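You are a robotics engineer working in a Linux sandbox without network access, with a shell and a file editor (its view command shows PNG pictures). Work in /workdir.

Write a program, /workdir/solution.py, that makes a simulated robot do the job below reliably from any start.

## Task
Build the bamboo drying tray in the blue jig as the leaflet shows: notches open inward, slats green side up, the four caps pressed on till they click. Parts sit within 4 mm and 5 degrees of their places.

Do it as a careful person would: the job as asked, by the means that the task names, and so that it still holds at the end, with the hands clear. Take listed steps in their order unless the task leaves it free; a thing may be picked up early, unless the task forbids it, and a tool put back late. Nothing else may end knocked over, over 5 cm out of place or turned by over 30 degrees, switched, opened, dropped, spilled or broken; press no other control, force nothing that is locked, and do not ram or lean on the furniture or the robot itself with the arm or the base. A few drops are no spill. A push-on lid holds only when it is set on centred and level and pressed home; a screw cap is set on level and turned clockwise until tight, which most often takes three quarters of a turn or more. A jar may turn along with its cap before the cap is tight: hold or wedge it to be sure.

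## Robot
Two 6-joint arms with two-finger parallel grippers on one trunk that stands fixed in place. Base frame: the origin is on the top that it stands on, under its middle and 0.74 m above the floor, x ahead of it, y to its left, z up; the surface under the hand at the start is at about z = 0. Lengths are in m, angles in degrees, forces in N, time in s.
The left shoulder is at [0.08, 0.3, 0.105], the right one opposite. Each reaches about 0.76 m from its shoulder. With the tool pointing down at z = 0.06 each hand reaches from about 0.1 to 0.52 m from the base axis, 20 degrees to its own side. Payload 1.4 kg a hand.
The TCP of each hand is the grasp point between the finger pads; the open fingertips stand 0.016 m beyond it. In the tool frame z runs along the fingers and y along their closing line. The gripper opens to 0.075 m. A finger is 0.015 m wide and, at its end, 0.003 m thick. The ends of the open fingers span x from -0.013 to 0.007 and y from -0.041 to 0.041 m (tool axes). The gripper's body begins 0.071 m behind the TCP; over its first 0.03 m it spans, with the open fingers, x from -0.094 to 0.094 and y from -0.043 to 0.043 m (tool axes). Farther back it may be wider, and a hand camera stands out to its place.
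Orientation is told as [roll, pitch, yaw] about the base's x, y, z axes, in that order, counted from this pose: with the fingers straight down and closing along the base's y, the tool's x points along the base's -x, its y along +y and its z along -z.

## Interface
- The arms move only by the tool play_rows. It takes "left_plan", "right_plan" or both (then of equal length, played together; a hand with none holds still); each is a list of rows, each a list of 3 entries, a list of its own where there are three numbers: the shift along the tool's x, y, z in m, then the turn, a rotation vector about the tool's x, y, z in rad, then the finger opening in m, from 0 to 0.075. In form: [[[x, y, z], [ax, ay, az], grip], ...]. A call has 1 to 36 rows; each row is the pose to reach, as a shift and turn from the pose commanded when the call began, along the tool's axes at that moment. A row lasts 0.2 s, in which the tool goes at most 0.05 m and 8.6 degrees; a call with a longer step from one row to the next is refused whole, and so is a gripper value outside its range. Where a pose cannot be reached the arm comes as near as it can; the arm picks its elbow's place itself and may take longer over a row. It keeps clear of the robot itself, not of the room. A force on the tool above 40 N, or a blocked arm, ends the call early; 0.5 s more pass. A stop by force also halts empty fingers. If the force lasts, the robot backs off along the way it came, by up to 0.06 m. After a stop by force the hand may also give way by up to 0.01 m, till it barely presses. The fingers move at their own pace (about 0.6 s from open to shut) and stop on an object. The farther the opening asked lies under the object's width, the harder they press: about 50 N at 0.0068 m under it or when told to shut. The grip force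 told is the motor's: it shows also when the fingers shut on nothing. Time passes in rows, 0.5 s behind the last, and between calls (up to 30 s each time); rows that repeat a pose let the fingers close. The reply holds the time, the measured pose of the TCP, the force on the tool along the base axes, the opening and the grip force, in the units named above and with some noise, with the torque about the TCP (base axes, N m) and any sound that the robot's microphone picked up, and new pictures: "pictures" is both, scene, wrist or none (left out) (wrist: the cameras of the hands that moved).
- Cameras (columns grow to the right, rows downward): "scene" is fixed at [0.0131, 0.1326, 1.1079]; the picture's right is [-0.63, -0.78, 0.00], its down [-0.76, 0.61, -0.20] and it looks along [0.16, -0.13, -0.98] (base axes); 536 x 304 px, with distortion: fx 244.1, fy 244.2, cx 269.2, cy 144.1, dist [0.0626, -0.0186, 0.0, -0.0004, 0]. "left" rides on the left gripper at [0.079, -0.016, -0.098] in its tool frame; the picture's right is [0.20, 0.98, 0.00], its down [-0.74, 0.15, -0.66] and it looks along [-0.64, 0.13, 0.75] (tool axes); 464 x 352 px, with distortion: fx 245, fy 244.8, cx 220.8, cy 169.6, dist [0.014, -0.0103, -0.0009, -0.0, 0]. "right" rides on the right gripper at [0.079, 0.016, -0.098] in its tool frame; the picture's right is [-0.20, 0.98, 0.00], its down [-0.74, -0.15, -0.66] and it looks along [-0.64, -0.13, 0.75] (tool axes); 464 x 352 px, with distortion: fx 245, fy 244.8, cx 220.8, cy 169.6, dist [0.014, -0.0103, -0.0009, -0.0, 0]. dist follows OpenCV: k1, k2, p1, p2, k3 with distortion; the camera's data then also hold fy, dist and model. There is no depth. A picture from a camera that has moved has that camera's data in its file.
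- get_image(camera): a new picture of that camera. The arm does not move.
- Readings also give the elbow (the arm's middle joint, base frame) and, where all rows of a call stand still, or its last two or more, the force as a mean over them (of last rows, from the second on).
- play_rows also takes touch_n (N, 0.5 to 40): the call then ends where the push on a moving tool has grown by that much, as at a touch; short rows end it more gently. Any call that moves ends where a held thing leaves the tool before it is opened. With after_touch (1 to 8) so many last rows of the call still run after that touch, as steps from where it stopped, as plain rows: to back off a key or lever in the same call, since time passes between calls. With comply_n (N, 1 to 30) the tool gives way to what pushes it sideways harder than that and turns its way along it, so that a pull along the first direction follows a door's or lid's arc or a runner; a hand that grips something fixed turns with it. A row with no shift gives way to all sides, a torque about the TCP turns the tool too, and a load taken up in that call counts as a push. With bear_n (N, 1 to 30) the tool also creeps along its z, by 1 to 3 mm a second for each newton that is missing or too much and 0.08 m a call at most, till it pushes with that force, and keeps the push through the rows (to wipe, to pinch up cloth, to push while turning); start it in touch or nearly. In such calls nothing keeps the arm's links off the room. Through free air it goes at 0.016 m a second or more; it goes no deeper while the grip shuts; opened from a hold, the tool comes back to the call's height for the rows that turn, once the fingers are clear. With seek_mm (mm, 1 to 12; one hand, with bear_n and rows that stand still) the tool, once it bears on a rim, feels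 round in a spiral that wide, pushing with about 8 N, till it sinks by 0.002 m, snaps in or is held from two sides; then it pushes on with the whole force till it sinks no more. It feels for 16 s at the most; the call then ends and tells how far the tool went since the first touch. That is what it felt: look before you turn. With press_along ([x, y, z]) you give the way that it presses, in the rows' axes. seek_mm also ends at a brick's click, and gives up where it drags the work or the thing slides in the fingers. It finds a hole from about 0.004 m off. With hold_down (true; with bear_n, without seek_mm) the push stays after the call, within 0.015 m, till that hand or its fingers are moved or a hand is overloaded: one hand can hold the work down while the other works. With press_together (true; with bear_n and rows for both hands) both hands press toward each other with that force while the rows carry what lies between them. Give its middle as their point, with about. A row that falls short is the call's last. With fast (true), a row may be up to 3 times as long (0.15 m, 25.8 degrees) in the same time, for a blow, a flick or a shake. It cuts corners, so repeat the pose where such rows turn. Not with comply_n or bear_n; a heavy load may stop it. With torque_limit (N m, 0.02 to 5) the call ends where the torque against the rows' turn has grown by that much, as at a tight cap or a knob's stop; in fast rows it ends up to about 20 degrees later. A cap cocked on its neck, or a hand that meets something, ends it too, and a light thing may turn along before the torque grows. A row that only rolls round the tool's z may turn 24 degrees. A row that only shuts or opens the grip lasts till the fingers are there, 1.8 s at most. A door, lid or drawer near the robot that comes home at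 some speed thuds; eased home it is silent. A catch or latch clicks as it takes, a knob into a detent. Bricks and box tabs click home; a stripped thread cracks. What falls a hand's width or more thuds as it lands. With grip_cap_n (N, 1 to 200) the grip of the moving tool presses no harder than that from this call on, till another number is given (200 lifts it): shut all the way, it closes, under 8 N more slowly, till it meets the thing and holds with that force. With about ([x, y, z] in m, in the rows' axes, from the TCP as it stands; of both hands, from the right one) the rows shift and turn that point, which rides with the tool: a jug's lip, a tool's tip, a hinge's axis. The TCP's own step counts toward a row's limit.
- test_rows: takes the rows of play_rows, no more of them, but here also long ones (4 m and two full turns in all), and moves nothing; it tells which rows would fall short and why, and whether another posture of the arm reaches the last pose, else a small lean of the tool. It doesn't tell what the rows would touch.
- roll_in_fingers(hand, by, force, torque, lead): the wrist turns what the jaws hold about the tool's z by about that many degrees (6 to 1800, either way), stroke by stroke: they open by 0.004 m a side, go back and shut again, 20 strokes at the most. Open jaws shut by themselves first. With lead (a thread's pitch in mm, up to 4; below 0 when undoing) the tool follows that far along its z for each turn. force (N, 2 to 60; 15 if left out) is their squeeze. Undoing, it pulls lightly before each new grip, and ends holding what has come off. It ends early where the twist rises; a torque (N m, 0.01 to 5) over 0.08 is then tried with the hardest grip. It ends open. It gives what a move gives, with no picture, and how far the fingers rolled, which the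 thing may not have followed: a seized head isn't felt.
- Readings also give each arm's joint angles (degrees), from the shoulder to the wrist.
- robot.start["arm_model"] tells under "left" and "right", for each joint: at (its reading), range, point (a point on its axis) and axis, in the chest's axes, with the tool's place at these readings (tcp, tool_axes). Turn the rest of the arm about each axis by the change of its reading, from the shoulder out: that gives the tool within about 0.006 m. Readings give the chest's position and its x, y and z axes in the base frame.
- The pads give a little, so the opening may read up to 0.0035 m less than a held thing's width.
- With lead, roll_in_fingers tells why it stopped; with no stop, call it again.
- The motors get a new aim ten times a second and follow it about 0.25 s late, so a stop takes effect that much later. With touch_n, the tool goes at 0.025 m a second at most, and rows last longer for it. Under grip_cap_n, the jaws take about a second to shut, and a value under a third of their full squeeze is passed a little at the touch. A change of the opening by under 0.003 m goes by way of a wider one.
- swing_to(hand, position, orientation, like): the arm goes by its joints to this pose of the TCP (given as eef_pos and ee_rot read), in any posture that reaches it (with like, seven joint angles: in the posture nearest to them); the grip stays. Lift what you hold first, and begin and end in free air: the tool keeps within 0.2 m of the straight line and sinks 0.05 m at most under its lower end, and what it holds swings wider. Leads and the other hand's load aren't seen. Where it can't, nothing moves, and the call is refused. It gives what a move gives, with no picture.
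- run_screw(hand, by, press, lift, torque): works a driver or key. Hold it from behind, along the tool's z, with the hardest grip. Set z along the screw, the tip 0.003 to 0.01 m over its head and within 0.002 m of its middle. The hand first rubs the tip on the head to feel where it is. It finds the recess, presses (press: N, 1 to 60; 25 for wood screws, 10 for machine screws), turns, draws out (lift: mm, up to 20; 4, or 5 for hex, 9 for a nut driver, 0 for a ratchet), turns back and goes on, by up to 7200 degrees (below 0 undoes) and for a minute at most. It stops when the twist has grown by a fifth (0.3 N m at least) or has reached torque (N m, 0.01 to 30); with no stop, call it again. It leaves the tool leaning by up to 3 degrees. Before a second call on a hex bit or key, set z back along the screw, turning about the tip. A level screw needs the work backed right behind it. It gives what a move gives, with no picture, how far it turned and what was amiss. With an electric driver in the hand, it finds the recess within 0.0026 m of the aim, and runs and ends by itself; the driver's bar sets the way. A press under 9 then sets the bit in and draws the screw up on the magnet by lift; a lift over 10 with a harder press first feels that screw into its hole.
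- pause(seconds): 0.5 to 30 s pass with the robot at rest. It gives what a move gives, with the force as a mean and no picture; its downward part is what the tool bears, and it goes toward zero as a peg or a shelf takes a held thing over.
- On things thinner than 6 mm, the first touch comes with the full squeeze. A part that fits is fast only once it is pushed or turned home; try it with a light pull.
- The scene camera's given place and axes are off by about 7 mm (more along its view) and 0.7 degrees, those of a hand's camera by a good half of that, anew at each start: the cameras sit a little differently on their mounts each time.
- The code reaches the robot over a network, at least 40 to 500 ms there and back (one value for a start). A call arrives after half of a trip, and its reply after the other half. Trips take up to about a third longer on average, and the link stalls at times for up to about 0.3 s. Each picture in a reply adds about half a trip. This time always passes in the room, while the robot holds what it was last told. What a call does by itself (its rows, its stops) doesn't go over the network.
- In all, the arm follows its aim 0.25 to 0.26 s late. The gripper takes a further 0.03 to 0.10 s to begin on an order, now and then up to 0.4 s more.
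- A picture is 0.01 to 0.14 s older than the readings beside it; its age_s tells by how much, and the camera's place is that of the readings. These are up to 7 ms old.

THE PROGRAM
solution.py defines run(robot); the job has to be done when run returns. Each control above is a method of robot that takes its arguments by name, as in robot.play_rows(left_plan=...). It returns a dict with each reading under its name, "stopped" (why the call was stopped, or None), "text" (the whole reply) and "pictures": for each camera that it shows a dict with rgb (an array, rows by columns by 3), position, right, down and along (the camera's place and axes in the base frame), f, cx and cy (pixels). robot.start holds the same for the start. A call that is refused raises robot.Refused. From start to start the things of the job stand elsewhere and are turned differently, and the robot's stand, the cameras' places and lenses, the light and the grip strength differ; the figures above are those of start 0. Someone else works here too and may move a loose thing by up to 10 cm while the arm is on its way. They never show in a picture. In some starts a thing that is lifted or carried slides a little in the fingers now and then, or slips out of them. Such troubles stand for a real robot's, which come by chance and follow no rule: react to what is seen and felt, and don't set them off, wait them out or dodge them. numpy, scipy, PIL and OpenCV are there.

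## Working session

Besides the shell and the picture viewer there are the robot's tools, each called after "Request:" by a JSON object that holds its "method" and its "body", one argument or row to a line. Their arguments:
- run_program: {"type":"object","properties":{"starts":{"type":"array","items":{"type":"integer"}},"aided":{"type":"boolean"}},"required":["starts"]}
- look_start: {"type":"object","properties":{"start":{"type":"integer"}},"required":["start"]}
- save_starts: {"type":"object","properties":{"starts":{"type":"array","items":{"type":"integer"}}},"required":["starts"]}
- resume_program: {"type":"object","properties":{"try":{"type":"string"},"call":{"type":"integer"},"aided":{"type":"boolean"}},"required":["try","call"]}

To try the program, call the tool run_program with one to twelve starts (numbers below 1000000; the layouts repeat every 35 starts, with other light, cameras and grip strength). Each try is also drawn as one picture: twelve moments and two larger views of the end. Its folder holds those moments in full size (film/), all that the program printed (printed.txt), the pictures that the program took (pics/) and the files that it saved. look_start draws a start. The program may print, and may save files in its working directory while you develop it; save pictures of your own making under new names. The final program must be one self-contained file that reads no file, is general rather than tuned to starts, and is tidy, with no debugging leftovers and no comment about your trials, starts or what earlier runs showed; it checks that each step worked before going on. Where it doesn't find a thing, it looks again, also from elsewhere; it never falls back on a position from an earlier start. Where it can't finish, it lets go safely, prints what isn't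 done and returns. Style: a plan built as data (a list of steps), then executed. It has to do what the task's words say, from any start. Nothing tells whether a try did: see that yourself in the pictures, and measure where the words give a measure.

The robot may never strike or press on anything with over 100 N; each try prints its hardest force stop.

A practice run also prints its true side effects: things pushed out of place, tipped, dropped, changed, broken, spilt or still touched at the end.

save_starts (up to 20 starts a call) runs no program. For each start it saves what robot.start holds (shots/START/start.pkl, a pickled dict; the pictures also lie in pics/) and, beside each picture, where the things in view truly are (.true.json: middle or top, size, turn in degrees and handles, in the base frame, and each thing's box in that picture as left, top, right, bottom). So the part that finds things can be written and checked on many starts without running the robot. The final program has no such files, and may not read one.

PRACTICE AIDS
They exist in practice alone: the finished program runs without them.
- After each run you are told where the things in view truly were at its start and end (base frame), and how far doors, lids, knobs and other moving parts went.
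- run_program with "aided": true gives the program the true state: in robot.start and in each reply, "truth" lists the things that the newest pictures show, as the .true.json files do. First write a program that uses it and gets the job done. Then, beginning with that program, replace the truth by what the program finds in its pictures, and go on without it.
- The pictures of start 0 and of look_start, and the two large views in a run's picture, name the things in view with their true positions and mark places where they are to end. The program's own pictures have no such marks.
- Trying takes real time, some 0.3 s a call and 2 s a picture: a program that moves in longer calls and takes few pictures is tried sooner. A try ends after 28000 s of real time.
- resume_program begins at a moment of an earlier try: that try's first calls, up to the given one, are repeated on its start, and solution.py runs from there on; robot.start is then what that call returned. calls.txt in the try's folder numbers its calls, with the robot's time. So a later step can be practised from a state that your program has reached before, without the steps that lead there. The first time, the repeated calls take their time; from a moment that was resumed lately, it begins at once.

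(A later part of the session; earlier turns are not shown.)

View /workdir/tmp/a.png

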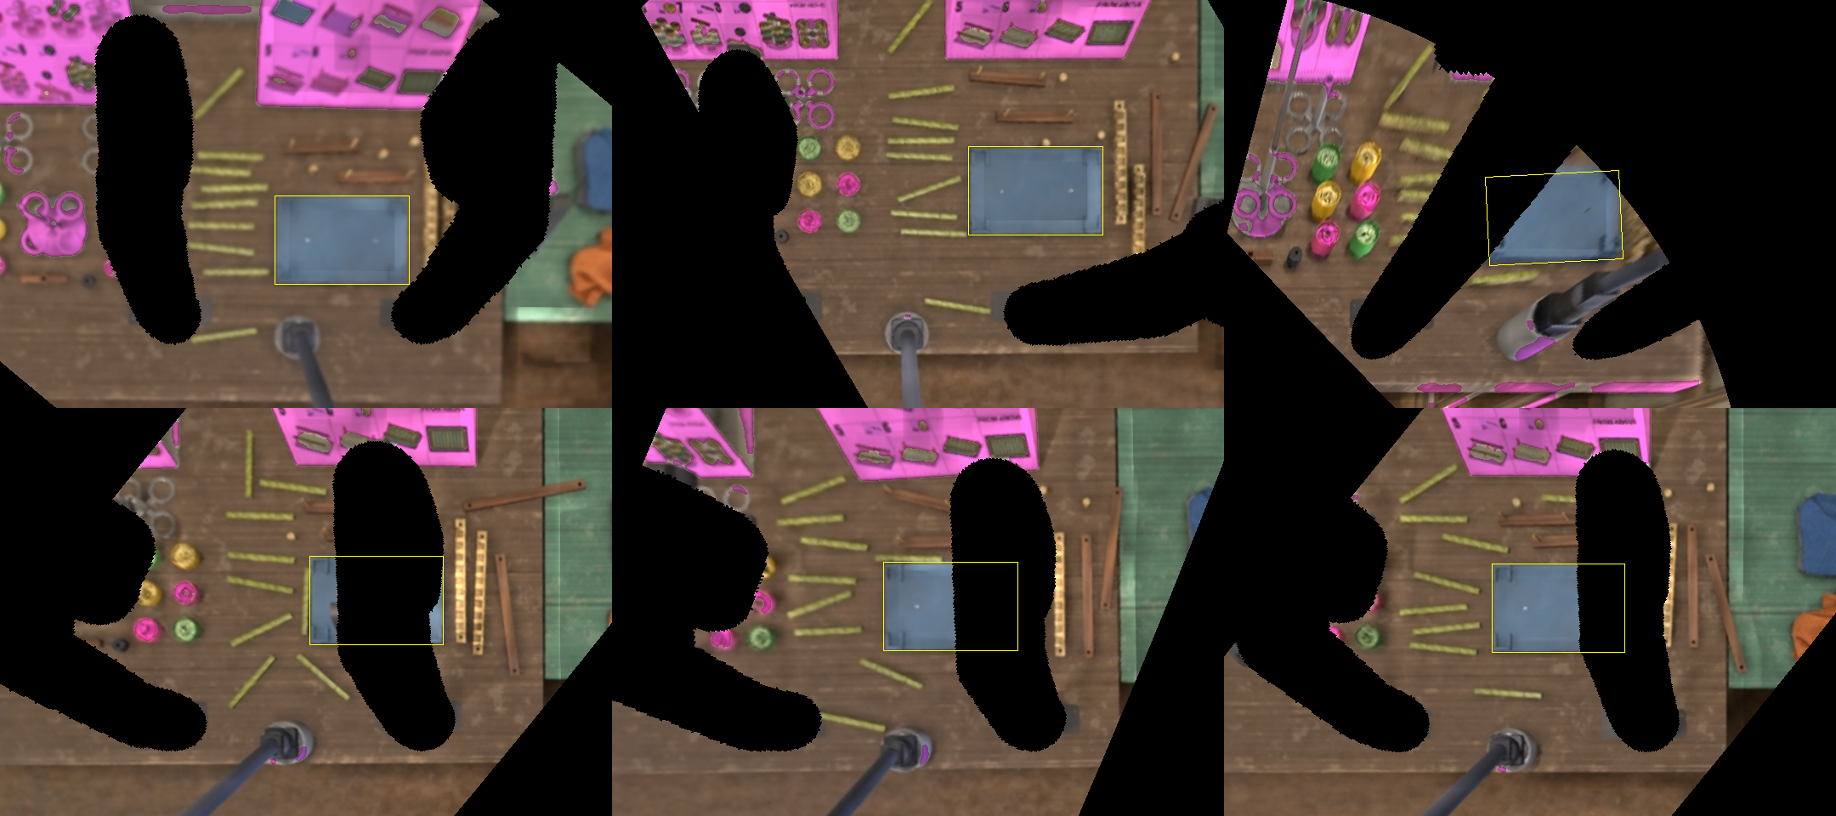

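```bash
cd /workdir && ls . src dev runs && wc -l src/*.py
```

```text
.:
dev
pics
runs
shots
solution.py
src
start0
tmp

dev:
__pycache__
aik.py
cal1.py
cal2.py
cal3.pkl
cal3.py
cal4.pkl
cal4.py
cal5.py
cal6.py
cal7.pkl
cal7.py
core.py
finger.pkl
fr.py
fr2.py
kin.py
make.py
mont.py
ov0.py
rect.py
rect2.py
shapes.py
show.py
t1.py
t2.py
vis.py
wrap.py

runs:
002_start1
004_start1
005_start1
006_start1
006_start13
006_start4
007_start1
007_start4
008_start1

src:
a_geometry.py
b_shapes.py
c_picture.py
d_belief.py
e_chart.py
f_room.py
g_hand.py
h_job.py
  110 src/a_geometry.py
   94 src/b_shapes.py
  165 src/c_picture.py
  204 src/d_belief.py
  132 src/e_chart.py
   68 src/f_room.py
  118 src/g_hand.py
  145 src/h_job.py
 1036 total
```

```bash
cd /workdir && cat src/a_geometry.py src/b_shapes.py src/c_picture.py
```

```text
"""Builds the bamboo drying tray in the blue jig.

Everything is reckoned in the jig's frame: origin on the table under its middle, x along the battens,
y along the rails.  One Kalman filter holds the poses of the parts and the errors of both arms and their
cameras; each picture corrects it by fitting the edges of the known shapes.  The job is a list of steps
(make_plan), each of which is carried out, looked at, and done again if it did not work.
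"""
from dataclasses import dataclass, field
from itertools import product

import cv2
import numpy as np
from scipy.linalg import block_diag
from scipy.spatial import ConvexHull
from scipy.spatial.transform import Rotation

MM, DEG = 0.001, np.pi / 180
UP = np.array([0.0, 0.0, 1.0])
TOOL_DOWN = np.diag([-1.0, 1.0, -1.0])


# ---------------------------------------------------------------- poses

def turn(vector):
    return cv2.Rodrigues(np.asarray(vector, float))[0]


def pose(position=(0, 0, 0), axes=np.eye(3)):
    T = np.eye(4)
    T[:3, :3], T[:3, 3] = axes, position
    return T


def flat(x, y, yaw, z=0.0):
    return pose((x, y, z), turn((0, 0, yaw)))


def inverse(T):
    return pose(-T[:3, :3].T @ T[:3, 3], T[:3, :3].T)


def apply(T, points):
    return np.asarray(points) @ np.swapaxes(T[..., :3, :3], -1, -2) + T[..., None, :3, 3]


def nudged(T, step):
    """The pose shifted by step[:3] and turned about its own origin by step[3:]."""
    return pose(T[:3, 3] + step[:3], turn(step[3:]) @ T[:3, :3])


def step_to(A, B):
    return np.r_[B[:3, 3] - A[:3, 3], Rotation.from_matrix(B[:3, :3] @ A[:3, :3].T).as_rotvec()]


def raised(T, height):
    return pose((0, 0, height)) @ T


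def yaw_of(T):
    return np.arctan2(T[1, 0], T[0, 0])


def twists(origin, axes=np.eye(3)):
    """Columns: the twists, about the world's origin, of shifts along and turns about these axes."""
    return np.block([[axes, np.cross(origin, axes.T).T], [np.zeros((3, 3)), axes]])


def spread(*deviations):
    return np.diag(np.hstack(deviations) ** 2)


# ---------------------------------------------------------------- the arm's kinematics (base frame)

SHOULDER = {"left": np.array([0.06, 0.3, 0.105]), "right": np.array([0.06, -0.3, 0.105])}
OFFSET, UPPER_ARM, FOREARM, WRIST, BEND = 0.02, 0.2641, 0.2522, 0.0739, 13.75 * DEG
TCP_FROM_WRIST = np.array([0.0439, 0.0, 0.1663])
LIMITS = np.array([[-148, 148], [-88, 118], [2, 175], [-88, 88], [-88, 88], [-118, 118]]) * DEG


def forward(side, q):
    """The tool's pose at these joint angles, with a point on and the direction of each joint's axis."""
    out, across = np.array([np.cos(q[0]), np.sin(q[0]), 0]), np.array([-np.sin(q[0]), np.cos(q[0]), 0])
    upper, fore, link, x0 = (out * np.sin(a) + UP * np.cos(a) for a in
                             (q[1], q[1] + q[2] - BEND, q[1:4].sum(), q[1:4].sum() + np.pi / 2))
    points = np.cumsum([SHOULDER[side], OFFSET * out, UPPER_ARM * upper, FOREARM * fore, WRIST * link, 0 * UP], 0)
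    z = link * np.cos(q[4]) + across * np.sin(q[4])
    y0 = across * np.cos(q[4]) - link * np.sin(q[4])
    axes = np.array([x0 * np.cos(q[5]) + y0 * np.sin(q[5]), y0 * np.cos(q[5]) - x0 * np.sin(q[5]), z]).T
    return pose(points[5] + axes @ TCP_FROM_WRIST, axes), points, np.array([UP, across, across, across, -x0, z])


def joints_for(side, T):
    """Joint angles for tool poses, and how far the elbow stays bent (below zero: out of reach)."""
    x, z = T[..., :3, 0], T[..., :3, 2]
    wrist = T[..., :3, 3] - T[..., :3, :3] @ TCP_FROM_WRIST - SHOULDER[side]
    swing = np.arctan2(wrist[..., 1], wrist[..., 0])
    c, s = np.cos(swing), np.sin(swing)
    pitch = np.arctan2(c * z[..., 0] + s * z[..., 1], z[..., 2]) % (2 * np.pi)
    r = np.hypot(wrist[..., 0], wrist[..., 1]) - OFFSET - WRIST * np.sin(pitch)
    h = wrist[..., 2] - WRIST * np.cos(pitch)
    k = (r * r + h * h - UPPER_ARM ** 2 - FOREARM ** 2) / (2 * UPPER_ARM * FOREARM)
    elbow = np.arccos(np.clip(k, -1, 1))
    lift = np.arctan2(r, h) - np.arctan2(FOREARM * np.sin(elbow), UPPER_ARM + FOREARM * np.cos(elbow))
    x0 = np.stack([c * np.cos(pitch), s * np.cos(pitch), -np.sin(pitch)], -1)
    lean = np.arcsin(np.clip(c * z[..., 1] - s * z[..., 0], -1, 1))
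    roll = np.arctan2((np.cross(x0, x) * z).sum(-1), (x0 * x).sum(-1))
    q = np.stack([swing, lift, elbow + BEND, pitch - lift - elbow - BEND, lean, roll], -1)
    return q, np.where(k < 1, elbow, 1 - k)


# ---------------------------------------------------------------- shapes

TABLE, BLUE, BROWN, WOOD, GREEN, PITH, HOLE, HAND = range(8)
# Colours as (log brightness, red against green, yellow against blue).
PAINT = np.array([[0, 0, 0], [0.2, -0.41, -0.58], [-0.08, 0.14, 0.17], [0.47, -0.02, 0.18], [0.39, -0.21, 0.36],
                  [0.5, -0.01, 0.12], [-0.9, 0.08, 0.25], [-0.55, -0.16, -0.25]]) + [4.55, 0.22, 0.34]
PIN_X, PIN_Y, PITCH = 0.072, 0.132, 0.027
JIG_TOP, BATTEN_TOP, NOTCH_FLOOR, PIN_TOP = 0.012, 0.014, 0.010, 0.055
SIZE = {"jig": (0.204, 0.31, 0.012), "batten": (0.18, 0.024, 0.014), "rail": (0.29, 0.022, 0.018),
        "strip": (0.29, 0.022, 0.009), "slat": (0.156, 0.013, 0.010), "cap": (0.018, 0.018, 0.019)}
TOP_PAINT = {"jig": BLUE, "batten": BROWN, "rail": WOOD, "strip": BROWN, "slat": GREEN, "cap": WOOD}


class Solid:
    """The convex hull of some points, in one colour."""

    def __init__(self, points, paint):
        points = np.asarray(points, float)
        hull = ConvexHull(points)
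        _, first, face = np.unique(hull.equations.round(6), axis=0, return_index=True, return_inverse=True)
        face = face.ravel()
        self.paint, self.corners, self.planes = paint, points[hull.vertices], hull.equations[first]
        self.edges = [(*points[np.delete(hull.simplices[i], k)], *self.planes[[face[i], face[j]], :3])
                      for (i, k), j in np.ndenumerate(hull.neighbors) if j > i and face[i] != face[j]]


class Shape:
    """Solids, with samples along their edges: point, step to the next, and the normals of both faces."""

    def __init__(self, solids):
        self.solids, rows = solids, []
        for a, b, n1, n2 in (edge for solid in solids for edge in solid.edges):
            length = np.linalg.norm(b - a)
            count = int(max(length / (1.5 * MM), length > 0.4 * MM))
            rows += [np.r_[a + (b - a) * (i + 0.5) / count, (b - a) / count, n1, n2] for i in range(count)]
        self.samples = np.array(rows)


def box(x, y, z, paint, chamfer=0.0):
    x, y = sorted(x), sorted(y)
    levels = (z[0], 0), (z[1] - chamfer, 0), (z[1], chamfer)
    return Solid([(u, v, h) for h, cut in levels for u in (x[0] + cut, x[1] - cut) for v in y], paint)


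def bar(half_length, half_width, bottom, top, paint):
    return box((-half_length, half_length), (-half_width, half_width), (bottom, top), paint)


def lathe(x, profile, paint):
    angles = np.arange(20) * np.pi / 10
    return Solid([(x + r * np.cos(a), r * np.sin(a), z) for r, z in profile for a in angles], paint)


def part_shapes():
    """Each part about the middle of its underside, lying along x; a rail's notches open toward +y."""
    def holes(top):
        return [lathe(x, [(0.0039, top - MM), (0.0039, top + 2e-5)], HOLE) for x in (-PIN_Y, PIN_Y)]

    teeth = [box((max((k - 5) * PITCH + 0.0071, -0.123), min((k - 4) * PITCH - 0.0071, 0.123)), (-0.007, 0.011),
                 (0.0102, 0.0183), WOOD, chamfer=0.0018) for k in range(10)]
    wall = box((-0.123, 0.123), (-0.011, -0.007), (0.0102, 0.0183), WOOD)
    pins = [lathe(x, [(0.003, BATTEN_TOP), (0.003, 0.052), (0.0022, PIN_TOP)], WOOD) for x in (-PIN_X, PIN_X)]
    pockets = []
    for s, y in product((-1, 1), (-PIN_Y, PIN_Y)):
        pockets.append(box((s * 0.0921, s * 0.0997), (y - 0.0204, y + 0.0204), (JIG_TOP, 0.0182), BLUE))
        pockets += [box((s * 0.0605, s * 0.0921), (y + t * 0.0128, y + t * 0.0204), (JIG_TOP, 0.0182), BLUE)
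                    for t in (-1, 1)]
    return {"jig": Shape([bar(0.1017, 0.1548, 0, JIG_TOP, BLUE)] + pockets),
            "batten": Shape([bar(0.0897, 0.0118, 0, BATTEN_TOP, BROWN)] + pins),
            "rail": Shape([bar(0.1449, 0.011, 0, 0.0102, WOOD), wall] + teeth + holes(0.0102)),
            "strip": Shape([bar(0.1448, 0.0109, 0, 0.0092, BROWN)] + holes(0.0092)),
            "slat": Shape([bar(0.0781, 0.0065, 0, 0.0094, PITH), bar(0.0781, 0.0065, 0.0094, 0.0098, GREEN)]),
            "cap": Shape([lathe(0, [(0.0089, 0), (0.0089, 0.0165), (0.0075, 0.0187)], WOOD)])}


# A finger's sections in the tool frame: z, its span in x, its inner and outer face from the jaw.
FINGER = np.array([[14.9, -5.7, 6.5, -0.3, 2.4], [-12, -29.4, 7, 0.6, 6.9],
                   [-53.2, -66.9, 5.1, 3.4, 25.8], [-63, -80, 5.1, 3.4, 24.5]]) * MM


def finger_shape(sign, has_plate):
    solids = [Solid([(x, sign * y, s[0]) for s in FINGER[k:k + 2] for x in s[1:3] for y in s[3:]], HAND)
              for k in range(3)]
    if has_plate:
        return Shape(solids + [box((-0.02, 0.005), (-sign * 0.0342, sign * 0.0255), (-0.085, -0.0623), HAND)])
    return Shape(solids + [box((-0.09, 0), (sign * 0.002, sign * 0.0255), (-0.085, -0.0625), HAND)])


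SHAPES = part_shapes()
FINGERS = {"left": (finger_shape(1, True), finger_shape(-1, False)),
           "right": (finger_shape(1, False), finger_shape(-1, True))}
PALM = Shape([box((-0.07, 0.002), (-0.042, 0.042), (-0.15, -0.069), HAND)])


# ---------------------------------------------------------------- pictures

def colours(rgb):
    return np.log(rgb + 6.0) @ np.array([[0.3, 0.5, 0.2], [1, -1, 0], [0.5, 0.5, -1]]).T


class Picture:
    """A picture with its lens and the place of its camera."""

    def __init__(self, data):
        self.image = cv2.GaussianBlur(np.asarray(data["rgb"], np.float32), (0, 0), 0.5)
        self.size = np.array(self.image.shape[1::-1])
        self.focal = np.array([data["f"], data.get("fy", data["f"])])
        self.centre = np.array([data["cx"], data["cy"]])
        self.lens = np.array(data.get("dist", np.zeros(5)), float)
        u, _, v = np.linalg.svd(np.array([data["right"], data["down"], data["along"]], float).T)
        self.pose = pose(data["position"], u @ v)
        self.tint = np.zeros(3)

    def distort(self, x):
        k1, k2, p1, p2, k3 = self.lens
        a, b = x[..., :1], x[..., 1:]
        r2 = np.minimum(a * a + b * b, 2.5)
        skew = np.concatenate([2 * p1 * a * b + p2 * (r2 + 2 * a * a), p1 * (r2 + 2 * b * b) + 2 * p2 * a * b], -1)
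        return x * (1 + r2 * (k1 + r2 * (k2 + r2 * k3))) + skew

    def local(self, points):
        return (points - self.pose[:3, 3]) @ self.pose[:3, :3]

    def pixels(self, local):
        return self.distort(local[..., :2] / np.maximum(local[..., 2:], 1e-3)) * self.focal + self.centre

    def rays(self, pixels):
        x = seen = (pixels - self.centre) / self.focal
        for _ in range(5):
            x = x + seen - self.distort(x)
        return np.concatenate([x, np.ones_like(x[..., :1])], -1)

    def sample(self, pixels):
        return cv2.remap(self.image, pixels.astype(np.float32), None, cv2.INTER_LINEAR, borderMode=cv2.BORDER_REPLICATE)

    def cast(self, bodies, rays):
        """What each ray meets: the inverse of its depth, its paint, its normal's z and the body's number."""
        to_camera, axes = inverse(self.pose), self.pose[:3, :3]
        near = np.maximum(-(rays @ axes[2]) / self.pose[2, 3], 0)
        paint, facing, who = np.full(len(rays), TABLE), np.ones(len(rays)), np.full(len(rays), -1)
        x, y = rays[:, 0].copy(), rays[:, 1].copy()
        for number, (shape, T) in enumerate(bodies):
            M = to_camera @ T
            for solid in shape.solids:
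                corners = apply(M, solid.corners)
                if corners[:, 2].max() < 0.01:
                    continue
                i = np.arange(len(rays))
                if corners[:, 2].min() > 0.01:
                    outline = corners[:, :2] / corners[:, 2:]
                    low, high = outline.min(0), outline.max(0)
                    i = i[(x > low[0]) & (x < high[0]) & (y > low[1]) & (y < high[1])]
                normals = solid.planes[:, :3] @ M[:3, :3].T
                reach = normals @ M[:3, 3] - solid.planes[:, 3]
                front = reach < 0
                if not len(i) or not front.any():
                    continue
                crossing = rays[i] @ (normals / reach[:, None]).T
                entry = crossing[:, front].min(1)
                hit = (entry > crossing[:, ~front].max(1)) & (entry > near[i] - 1e-9)
                i = i[hit]
                near[i], paint[i], who[i] = entry[hit], solid.paint, number
                facing[i] = (normals[front] @ axes[2])[crossing[hit][:, front].argmin(1)]
        return near, paint, facing, who

    def balance(self, bodies):
        """Estimates the colour cast from what ought to be in view."""
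        pixels = np.mgrid[6:self.size[0]:12, 6:self.size[1]:12].reshape(2, -1).T.astype(float)
        near, paint, _, _ = self.cast(bodies, self.rays(pixels))
        off = colours(self.sample(pixels[None])[0]) - PAINT[paint]
        usable = (paint != HAND) & (near > np.median(near[paint != HAND]) * 0.7)
        for width in (0.35, 0.2, 0.12):
            close = usable & (np.abs(off - self.tint)[:, 1:].max(1) < width)
            if close.sum() > 15:
                self.tint = np.median(off[close], 0)


class Edges:
    """Samples of the edges that some bodies ought to show, and the like edges that the picture has nearby."""

    def __init__(self, picture, bodies, wanted):
        self.picture = picture
        rows = np.vstack([self.outline(number, *bodies[number]) for number in wanted])
        body, local, normal = rows[:, 0].astype(int), rows[:, 4:7], rows[:, 9:]
        rays, aside = local / local[:, 2:], np.c_[normal / picture.focal, np.zeros(len(rows))]
        probes = picture.cast(bodies, np.vstack([rays + s * aside for s in (-0.25, 0.25, -1.6, 1.6)]))
        near, paint, facing, who = (a.reshape(4, -1) for a in probes)
        depth = 1 / np.maximum(near, 1e-3)
        shade = 0.72 * (1 - np.abs(facing)) * (paint < HOLE) + 0.2 * (depth > local[:, 2] * 1.02 + 3 * MM)
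        expected = PAINT[paint] - shade[..., None] * [1, 0, 0]
        contrast, flank_a, flank_b = np.linalg.norm((expected[[1, 2, 3]] - expected[[0, 0, 1]]) * [1, 3, 3], axis=2)
        own = (who[:2] == body).any(0) & (np.abs(depth[:2].min(0) - local[:, 2]) < 0.4 * MM + 0.012 * local[:, 2])
        finger = np.array([shape.solids[0].paint == HAND for shape, _ in bodies])[body]
        keep = own & (contrast > 0.17) & (flank_a + flank_b < 0.35 * contrast) & (local[:, 2] < 0.5)
        keep &= np.where(finger, rows[:, 3] > -0.0628, (paint != HAND).all(0))
        self.body, self.point, self.pixel, self.normal = body[keep], rows[keep, 1:4], rows[keep, 7:9], normal[keep]
        self.paint, self.expected = paint[:2, keep], expected[:2, keep]
        self.place = self.quality = None

    def outline(self, number, shape, T):
        picture, samples = self.picture, shape.samples
        M = inverse(picture.pose) @ T
        local, to_eye = apply(M, samples[:, :3]), inverse(M)[:3, 3] - samples[:, :3]
        front1, front2 = (samples[:, 6:9] * to_eye).sum(1) > 0, (samples[:, 9:] * to_eye).sum(1) > 0
        sharp = (samples[:, 6:9] * samples[:, 9:]).sum(1) < 0.8
        pixel = picture.pixels(local)
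        i = np.flatnonzero(((front1 != front2) | (front1 & front2 & sharp)) & (local[:, 2] > 0.03)
                           & (pixel > 3).all(1) & (pixel < picture.size - 4).all(1))
        along = picture.pixels(local[i] + samples[i, 3:6] @ M[:3, :3].T) - pixel[i]
        length = np.linalg.norm(along, axis=1) + 1e-9
        spaced = np.diff(np.floor(np.cumsum(np.minimum(length / 2.5, 1))), prepend=0) > 0
        i, along = i[spaced], along[spaced] / length[spaced, None]
        return np.c_[np.full(len(i), number), samples[i, :3], local[i], pixel[i], -along[:, 1], along[:, 0]]

    def search(self, reach):
        """Finds the best few edges across each sample, judged by the colours on their two sides."""
        offsets = np.arange(-reach - 3, reach + 3.01, 0.5)
        line = self.pixel[:, None] + offsets[:, None] * self.normal[:, None]
        along = (self.normal[:, ::-1] * [1, -1])[:, None]
        rgb = sum(self.picture.sample(line + a * along) for a in (-1, 0, 1)) / 3
        slope = rgb[:, 7:-5] - rgb[:, 5:-7]
        grey = slope.mean(2, keepdims=True)
        strength = np.sqrt(grey[..., 0] ** 2 + 3 * ((slope - grey) ** 2).sum(2))
        sides = colours((rgb[:, 1:-11] + rgb[:, 3:-9]) / 2), colours((rgb[:, 9:-3] + rgb[:, 11:-1]) / 2)
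        dim = [1 + 1200 * np.exp(-2 * side[..., 0]) for side in sides]
        wanted, found = (self.expected[1] - self.expected[0])[:, None], sides[1] - sides[0]
        lack = np.abs(wanted[..., 0]) - found[..., 0] * np.sign(wanted[..., 0])
        cost = (lack / np.where(lack > 0, 0.5, 1.5)) ** 2 + ((found - wanted)[..., 1:] ** 2).sum(2) / (
            (0.05 + 0.3 * np.linalg.norm(wanted[..., 1:], axis=2)) * np.maximum(*dim)) ** 2
        cost += 6 * ((self.paint[0] == self.paint[1])[:, None] & (found[..., 0] * wanted[..., 0] < 0))
        finger = (self.paint == HAND).any(0)
        cost[finger] = (np.minimum(found[..., 0] * np.sign(wanted[..., 0]) - 0.3, 0)[finger] / 0.3) ** 2
        for side, expected, paint, slack in zip(sides, self.expected, self.paint, dim):
            off = (((side - self.picture.tint - expected[:, None])[..., 1:] / [0.09, 0.16]) ** 2).sum(2) / slack ** 2
            cost += np.minimum(off, np.select([paint == TABLE, paint == HOLE], [3 * ~finger, 2], 9)[:, None])
        peak = np.pad((strength[:, 1:-1] > strength[:, :-2]) & (strength[:, 1:-1] >= strength[:, 2:]), ((0, 0), (1, 1)))
        relative = strength / (rgb[:, 6:-6].mean(2) + 15)
        quality = peak * np.exp(-cost / 4) * relative ** 2 / (relative ** 2 + 0.06 ** 2)
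        i, j = np.arange(len(quality))[:, None], np.argsort(-quality, axis=1)[:, :5].clip(1, quality.shape[1] - 2)
        a, b, c = strength[i, j - 1], strength[i, j], strength[i, j + 1]
        self.place = offsets[6:-6][j] + np.clip(0.25 * (a - c) / np.minimum(a - 2 * b + c, -1e-6), -0.5, 0.5)
        self.quality = quality[i, j]

    def measure(self, bodies):
        """How far each sample has moved across its edge (pixels), and how that changes with its body's twist."""
        T = np.array([T for _, T in bodies])[self.body]
        world = apply(T, self.point[:, None])[:, 0]
        local, scale = self.picture.local(world), self.normal * self.picture.focal
        gain = np.c_[scale, -(scale * local[:, :2]).sum(1) / local[:, 2]] / local[:, 2:] @ self.picture.pose[:3, :3].T
        return ((self.picture.pixels(local) - self.pixel) * self.normal).sum(1), np.c_[gain, np.cross(world, gain)]

    def match(self, moved, blur):
        """The way to the matching edge, and how likely it is that there is one."""
        gap = self.place - moved[:, None]
        weight = self.quality * np.exp(-0.5 * (gap / blur[:, None]) ** 2)
        total = weight.sum(1)
        return (weight * gap).sum(1) / (total + 1e-12), total / (total + 0.04)
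```

```bash
cd /workdir && cat src/d_belief.py src/e_chart.py
```

```text
# ---------------------------------------------------------------- what is known: arms and parts in one filter

def tool_reading(reply, side):
    axes = Rotation.from_euler("xyz", reply[side + "_ee_rot"], degrees=True).as_matrix() @ TOOL_DOWN
    return pose(reply[side + "_eef_pos"], axes)


def on_table(shift, yaw):
    """The doubt about a part that lies flat on something known."""
    return spread(shift, shift, 0.05 * MM, 0.02 * DEG, 0.02 * DEG, yaw)


class Filter:
    def __init__(self):
        self.mean, self.cov = np.zeros(0), np.zeros((0, 0))

    def add(self, cov, mean=0.0):
        at = np.arange(len(cov)) + len(self.mean)
        self.mean, self.cov = np.r_[self.mean, np.zeros(len(cov)) + mean], block_diag(self.cov, cov)
        return at

    def loosen(self, at, cov):
        self.cov[np.ix_(at, at)] += cov

    def reset(self, at, cov):
        self.mean[at] = self.cov[at] = self.cov[:, at] = 0
        self.loosen(at, cov)


class ArmModel:
    """Where an arm's tool and camera truly are, given its readings."""
    PLAY = 0.11 * DEG

    def __init__(self, state, start, side, base):
        self.state, self.side, self.anchor = state, side, base
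        self.reading = tool_reading(start, side)
        self.q, self.opening = joints_for(side, self.reading)[0], start[side + "_gripper_width"]
        self.mount = inverse(self.reading) @ Picture(start["pictures"][side]).pose
        # The joints' zero errors are largely made up for in the usual posture.
        T, points, axes = forward(side, np.array([0, 25, 77, 78, 0, 0]) * DEG)
        tied = np.eye(12)
        tied[:3, 6:] = -base[:3, :3] @ np.cross(axes, T[:3, 3] - points).T
        doubt = spread(np.array([15, 15, 4]) * MM, np.array([0.5, 0.7, 1.5, 0.6, 0.8, 0.8, 2.7, 2.7, 2.2]) * DEG)
        self.base, self.zeros = np.split(state.add(tied @ doubt @ tied.T), 2)
        self.sag = state.add(spread(np.array([0, 1, 1, 2, 2, 0]) * DEG), np.array([0, 1, 1, 3.5, 1.5, 0]) * DEG)
        self.play = state.add(spread([self.PLAY] * 6))
        self.seat = state.add(spread([4 * MM] * 3, [0.45 * DEG] * 3))

    def read(self, reply):
        self.reading, self.opening = tool_reading(reply, self.side), reply[self.side + "_gripper_width"]
        q = joints_for(self.side, self.reading)[0]
        travel, self.q, state = np.abs(q - self.q), q, self.state
        kept = np.exp(-travel / (1.5 * DEG))
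        state.mean[self.play] *= kept
        state.cov[self.play] *= kept[:, None]
        state.cov[:, self.play] *= kept
        state.loosen(self.play, np.diag(self.PLAY ** 2 * (1 - kept ** 2)))
        state.loosen(self.zeros, np.diag((0.03 * DEG) ** 2 * travel))

    def levers(self, q):
        T, points, axes = forward(self.side, q)
        return -np.cross(axes, apply(T, [[0.035, 0, -0.11]]) - points)[:, 2]

    def joint_errors(self, q, x):
        return x[self.zeros] + x[self.play] + x[self.sag] * self.levers(q)

    def base_pose(self):
        return nudged(self.anchor, self.state.mean[self.base])

    def tool(self, x=None):
        """The tool's pose, and its twist for a change of each entry of the state."""
        x = self.state.mean if x is None else x
        base = nudged(self.anchor, x[self.base])
        T, points, axes = forward(self.side, self.q + self.joint_errors(self.q, x))
        axes = axes @ base[:3, :3].T
        screws, change = np.c_[np.cross(apply(base, points), axes), axes].T, np.zeros((6, len(x)))
        change[:, self.base], change[:, self.sag] = twists(base[:3, 3]), screws * self.levers(self.q)
        change[:, self.zeros] = change[:, self.play] = screws
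        return base @ T, change

    def camera(self, x):
        tool, change = self.tool(x)
        T = tool @ nudged(self.mount, x[self.seat])
        change[:, self.seat] = twists(T[:3, 3], tool[:3, :3])
        return T, change

    def joints(self, T):
        """The joint readings that put the tool at these poses, and the least room left to any limit."""
        q, bent = joints_for(self.side, inverse(self.base_pose()) @ T)
        q = q - (self.joint_errors(q, self.state.mean) if q.ndim == 1 else self.state.mean[self.zeros])
        room = np.minimum(q - LIMITS[:, 0], LIMITS[:, 1] - q).min(-1)
        return q, np.minimum(room, np.minimum(bent, q[..., 2] - BEND) - 10 * DEG)

    def tool_at(self, q):
        return self.base_pose() @ forward(self.side, q + self.joint_errors(q, self.state.mean))[0]

    def bodies(self, tool):
        jaws = [tool @ pose((0, s * self.opening / 2, 0)) for s in (1, -1)]
        return [*zip(FINGERS[self.side], jaws), (PALM, tool)]


class Part:
    """A part's pose: in the jig's frame, or in the tool's frame while a hand holds it."""

    def __init__(self, state, kind, T, doubt):
        self.state, self.kind, self.anchor, self.at = state, kind, T, state.add(doubt)
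        self.holder, self.slot, self.score, self.misses = None, None, None, 0

    def put(self, T, doubt, holder=None):
        self.anchor, self.holder = T, holder
        self.state.reset(self.at, doubt)

    def loosen(self, doubt):
        self.state.loosen(self.at, doubt)

    def doubt(self):
        return np.sqrt(np.diag(self.state.cov)[self.at])

    def own_pose(self, x=None):
        return nudged(self.anchor, (self.state.mean if x is None else x)[self.at])

    def placed(self, x, tool=None):
        frame, change = (tool or self.holder.tool(x)) if self.holder else (np.eye(4), np.zeros((6, len(x))))
        T, change = frame @ self.own_pose(x), change.copy()
        change[:, self.at] = twists(T[:3, 3], frame[:3, :3])
        return T, change

    @property
    def pose(self):
        return self.placed(self.state.mean)[0]


@dataclass
class Fit:
    mean: np.ndarray
    cov: np.ndarray
    scores: dict
    overall: float


class Belief:
    def __init__(self, start, base):
        self.state = Filter()
        self.arms = {side: ArmModel(self.state, start, side, base) for side in SHOULDER}
        self.parts = [Part(self.state, "jig", np.eye(4), np.zeros((6, 6)))]

    def add(self, kind, T, doubt):
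        self.parts.append(Part(self.state, kind, T, doubt))
        return self.parts[-1]

    def view(self, arm, picture, x):
        """Puts the camera where the state says; gives the bodies, and how each moves against the camera."""
        picture.pose, camera_change = arm.camera(x)
        tool = arm.tool(x)
        placed = [part.placed(x, tool if part.holder is arm else None) for part in self.parts]
        bodies = [(SHAPES[part.kind], T) for part, (T, _) in zip(self.parts, placed)] + arm.bodies(tool[0])
        return bodies, np.array([change for _, change in placed] + [tool[1]] * 3) - camera_change

    def fit(self, arm, picture, fingers=False):
        """Fits the state to a hand's picture, from coarse to fine.  Nothing is changed yet."""
        mean, cov, count = self.state.mean, self.state.cov, len(self.parts)
        wanted = (count, count + 1) if fingers else range(count)
        x, shrink = mean.copy(), 1.0
        bodies, changes = self.view(arm, picture, x)
        picture.balance(bodies)
        for _ in range(5):
            edges = Edges(picture, bodies, wanted)
            if len(edges.body) < 15:
                return Fit(mean, cov, {}, 0.0)
            moved, gain = edges.measure(bodies)
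            relative = changes @ cov @ changes.transpose(0, 2, 1)
            doubt = np.sqrt(np.abs(np.einsum("ni,nij,nj->n", gain, relative[edges.body], gain)))
            widest = shrink * np.percentile(doubt, 97)
            edges.search(int(np.clip(2.5 * widest + 2, 3, 60)))
            members = edges.body == np.arange(len(bodies))[:, None]
            for _ in range(5):
                blur = np.hypot(shrink * doubt, 0.7)
                gap, weight = edges.match(moved, blur)
                scores = members @ weight / np.maximum(members.sum(1), 1)
                trust = np.clip((scores - 0.15) / 0.25, 0, 1) * 0.3 / np.sqrt(1 + members.sum(1) / 200)
                weighted = gain * (weight * trust[edges.body] / blur ** 2)[:, None]
                info = (members @ (weighted[:, :, None] * gain[:, None]).reshape(-1, 36)).reshape(-1, 6, 6)
                stacked = changes.reshape(-1, len(x))
                info = stacked.T @ (info @ changes).reshape(-1, len(x))
                pull = stacked.T @ (members @ (weighted * gap[:, None])).ravel()
                after = np.linalg.solve(np.eye(len(x)) + cov @ info, cov)
                x = mean + after @ (pull + info @ (x - mean))
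                bodies, changes = self.view(arm, picture, x)
                moved, gain = edges.measure(bodies)
                shrink *= 0.72
            if widest < 2.5:
                break
        weight = edges.match(moved, np.full(len(moved), 0.7))[1]
        picture.bodies, picture.edges = bodies, edges
        scores = {part: (weight[seen].mean(), seen.sum()) for part, seen in zip(self.parts, members) if seen.any()}
        return Fit(x, (after + after.T) / 2, scores, weight.mean())

    def accept(self, fit):
        self.state.mean, self.state.cov = fit.mean.copy(), fit.cov.copy()
        for part in self.parts:
            part.anchor = part.own_pose()
            self.state.mean[part.at] = 0


# ---------------------------------------------------------------- the table seen from above

CELL = 2 * MM
CORNER, CELLS = np.array([-0.46, -0.64]), (480, 720)
GRID = np.dstack([*(np.indices(CELLS) * CELL + CORNER[:, None, None]), np.full(CELLS, 0.011)])


def cells_of(points):
    index = np.rint((points[..., :2] - CORNER) / CELL).astype(int)
    return index[..., 0].clip(0, CELLS[0] - 1), index[..., 1].clip(0, CELLS[1] - 1)


def cover(image, points, value):
    """Fills the outline of these points, as seen from above."""
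    corners = np.rint((points[:, :2] - CORNER)[:, ::-1] / CELL * 16).astype(np.int32)
    cv2.fillConvexPoly(image, cv2.convexHull(corners), value, shift=4)


def grown(image, by):
    return cv2.dilate(image, cv2.getStructuringElement(cv2.MORPH_ELLIPSE, (2 * round(by / CELL) + 1,) * 2))


def box_corners(kind, extra=0.0):
    length, width, height = SIZE[kind]
    return np.array(list(product((-length / 2 - extra, length / 2 + extra),
                                 (-width / 2 - extra, width / 2 + extra), (0, height))))


def sharpness(picture, clear, cameras, points):
    """Pixels per millimetre with which a camera at these poses sees table points; zero where it does not."""
    local = (points - cameras[..., None, :3, 3]) @ cameras[..., :3, :3]
    pixels = picture.pixels(local)
    u, v = np.moveaxis(np.clip(pixels, 0, picture.size - 1).astype(int), -1, 0)
    seen = (local[..., 2] > 0.02) & (pixels > 2).all(-1) & (pixels < picture.size - 3).all(-1) & clear[v, u]
    return seen * picture.focal[0] * MM * cameras[..., None, 2, 3] / (local ** 2).sum(-1), pixels


def past_fingers(picture, bodies):
    """The pixels of a hand's picture that show the room rather than the hand."""
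    pixels = np.mgrid[0:picture.size[1]:4, 0:picture.size[0]:4][::-1].reshape(2, -1).T + 1.5
    hand = (picture.cast(bodies, picture.rays(pixels))[3] >= 0) | (pixels[:, 1] > picture.centre[1] + 95)
    hand = cv2.dilate(hand.reshape(-(-picture.size[1] // 4), -1).astype(np.uint8), np.ones((3, 3)))
    return cv2.resize(hand, picture.size, interpolation=cv2.INTER_NEAREST) == 0


def past_arms(picture, arms):
    """The pixels of the scene picture that the arms do not hide."""
    hidden = np.zeros(picture.size[::-1], np.uint8)
    for arm in arms:
        tool, points, _ = forward(arm.side, arm.q)
        chain = np.vstack([points[0] * [1, 1, 0], points[1:5], apply(tool, [[-0.03, 0, -0.06], [0.07, 0, -0.1]])])
        spots = picture.local(apply(arm.base_pose(), np.linspace(chain[:-1], chain[1:], 12).reshape(-1, 3)))
        for pixel, depth in zip(picture.pixels(spots), spots[:, 2]):
            cv2.circle(hidden, pixel.astype(int), int(0.075 * picture.focal[0] / max(depth, 0.1)), 1, -1)
    return hidden == 0


class Chart:
    """The table's colours cell by cell, each from the picture that shows it best."""

    def __init__(self):
        self.colour, self.sharp = np.zeros((*CELLS, 3), np.float32), np.zeros(CELLS, np.float32)

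    def add(self, picture, clear):
        sharp, pixels = sharpness(picture, clear, picture.pose, GRID.reshape(-1, 3))
        sharp = sharp.reshape(CELLS)
        colour = colours(picture.sample(pixels.reshape(*CELLS, 2))) - PAINT[TABLE] - picture.tint
        near = (sharp > 0.15) & (np.abs(GRID[..., :2]) < [0.3, 0.45]).all(-1)
        for width in (0.25, 0.12):
            table = near & (np.abs(colour[..., 1:]).max(-1) < width)
            if table.sum() > 500:
                colour -= np.median(colour[table], 0)
        table = ((sharp > 0) & (np.abs(colour[..., 1:]).max(-1) < 0.09)).astype(np.float32)
        light, share = (cv2.blur(a, (41, 41)) for a in (table * colour[..., 0], table))
        colour[..., 0] -= light / (share + 0.02)
        better = sharp > np.maximum(self.sharp, 0.1)
        self.colour[better], self.sharp[better] = colour[better], sharp[better]

    def likeness(self, paint):
        """From 0 to 1: how much more a cell looks like this paint than like the table or any other."""
        scale = np.array([0.3, 0.045, 0.08])
        paints = (TABLE, BLUE, BROWN, WOOD, GREEN)
        off = {p: (((self.colour - (PAINT[p] - PAINT[TABLE])) / scale) ** 2).sum(-1) for p in paints}
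        like = {p: (1 + off[p] / 3) ** -3 for p in paints}
        return (like[paint] / (sum(like.values()) + 0.002) * (self.sharp > 0)).astype(np.float32)

    def bare(self):
        return (self.sharp > 0) & (np.abs(self.colour[..., 1:]) < [0.11, 0.16]).all(-1)

    def foreign(self):
        """Cells with something pale on them that is no part of the job, and may be tall."""
        light, red, yellow = np.moveaxis(self.colour, -1, 0)
        pale = (self.sharp > 0) & (light > 0.35) & (yellow < -0.12) & (red > -0.28)
        return cv2.blur(pale.astype(np.float32), (9, 9)) > 0.4

    def find(self, kind, known=()):
        """Places that look like a part of this kind, the likeliest first."""
        like, unseen = self.likeness(TOP_PAINT[kind]), (self.sharp == 0).astype(np.float32)
        for part in known:
            cover(like, apply(part.pose, box_corners(part.kind, 3 * MM)), 0.0)
        length, width = (round(size / CELL) for size in SIZE[kind][:2])
        best, yaws = np.zeros(CELLS, np.float32), np.zeros(CELLS)
        step = {"cap": 180, "rail": 2, "strip": 2}.get(kind, 3)
        side = int(np.hypot(*CELLS))
        for yaw in range(0, 180, step):
            M = cv2.getRotationMatrix2D((CELLS[1] / 2, CELLS[0] / 2), -yaw, 1)
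            M[:, 2] += (side - CELLS[1]) / 2, (side - CELLS[0]) / 2
            score = fill_score(*(cv2.warpAffine(a, M, (side, side)) for a in (like, like + 0.45 * unseen)), length, width)
            score = cv2.warpAffine(score, M, CELLS[::-1], flags=cv2.INTER_LINEAR | cv2.WARP_INVERSE_MAP)
            yaws[score > best] = yaw * DEG
            best = np.maximum(best, score)
        found = []
        while len(found) < 14 and best.max() > 0.25:
            cell = np.unravel_index(best.argmax(), CELLS)
            found.append((float(best[cell]), flat(*GRID[cell][:2], yaws[cell])))
            cover(best, apply(found[-1][1], box_corners(kind) * [1.6, 2, 1]), 0.0)
        return found


def fill_score(like, hopeful, length, width):
    """How well a bar along the rows is filled in all its thirds, and not its surroundings."""
    def around(image, rows, columns, axis, distance):
        mean = cv2.blur(image, (max(columns, 1) | 1, max(rows, 1) | 1))
        return np.roll(mean, distance, axis), mean, np.roll(mean, -distance, axis)

    thirds = around(hopeful, length // 3 - 1, width - 2, 0, length // 3)
    left, _, right = around(like, length, 3, 1, width // 2 + 4)
    front, _, back = around(like, 5, width - 2, 0, length // 2 + 5)
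    inside = np.minimum(np.minimum.reduce(thirds) * 0.5 + sum(thirds) / 6, 2 * cv2.blur(like, (width | 1, length | 1)))
    return inside - 0.4 * (left + right) - 0.35 * (front + back)
```

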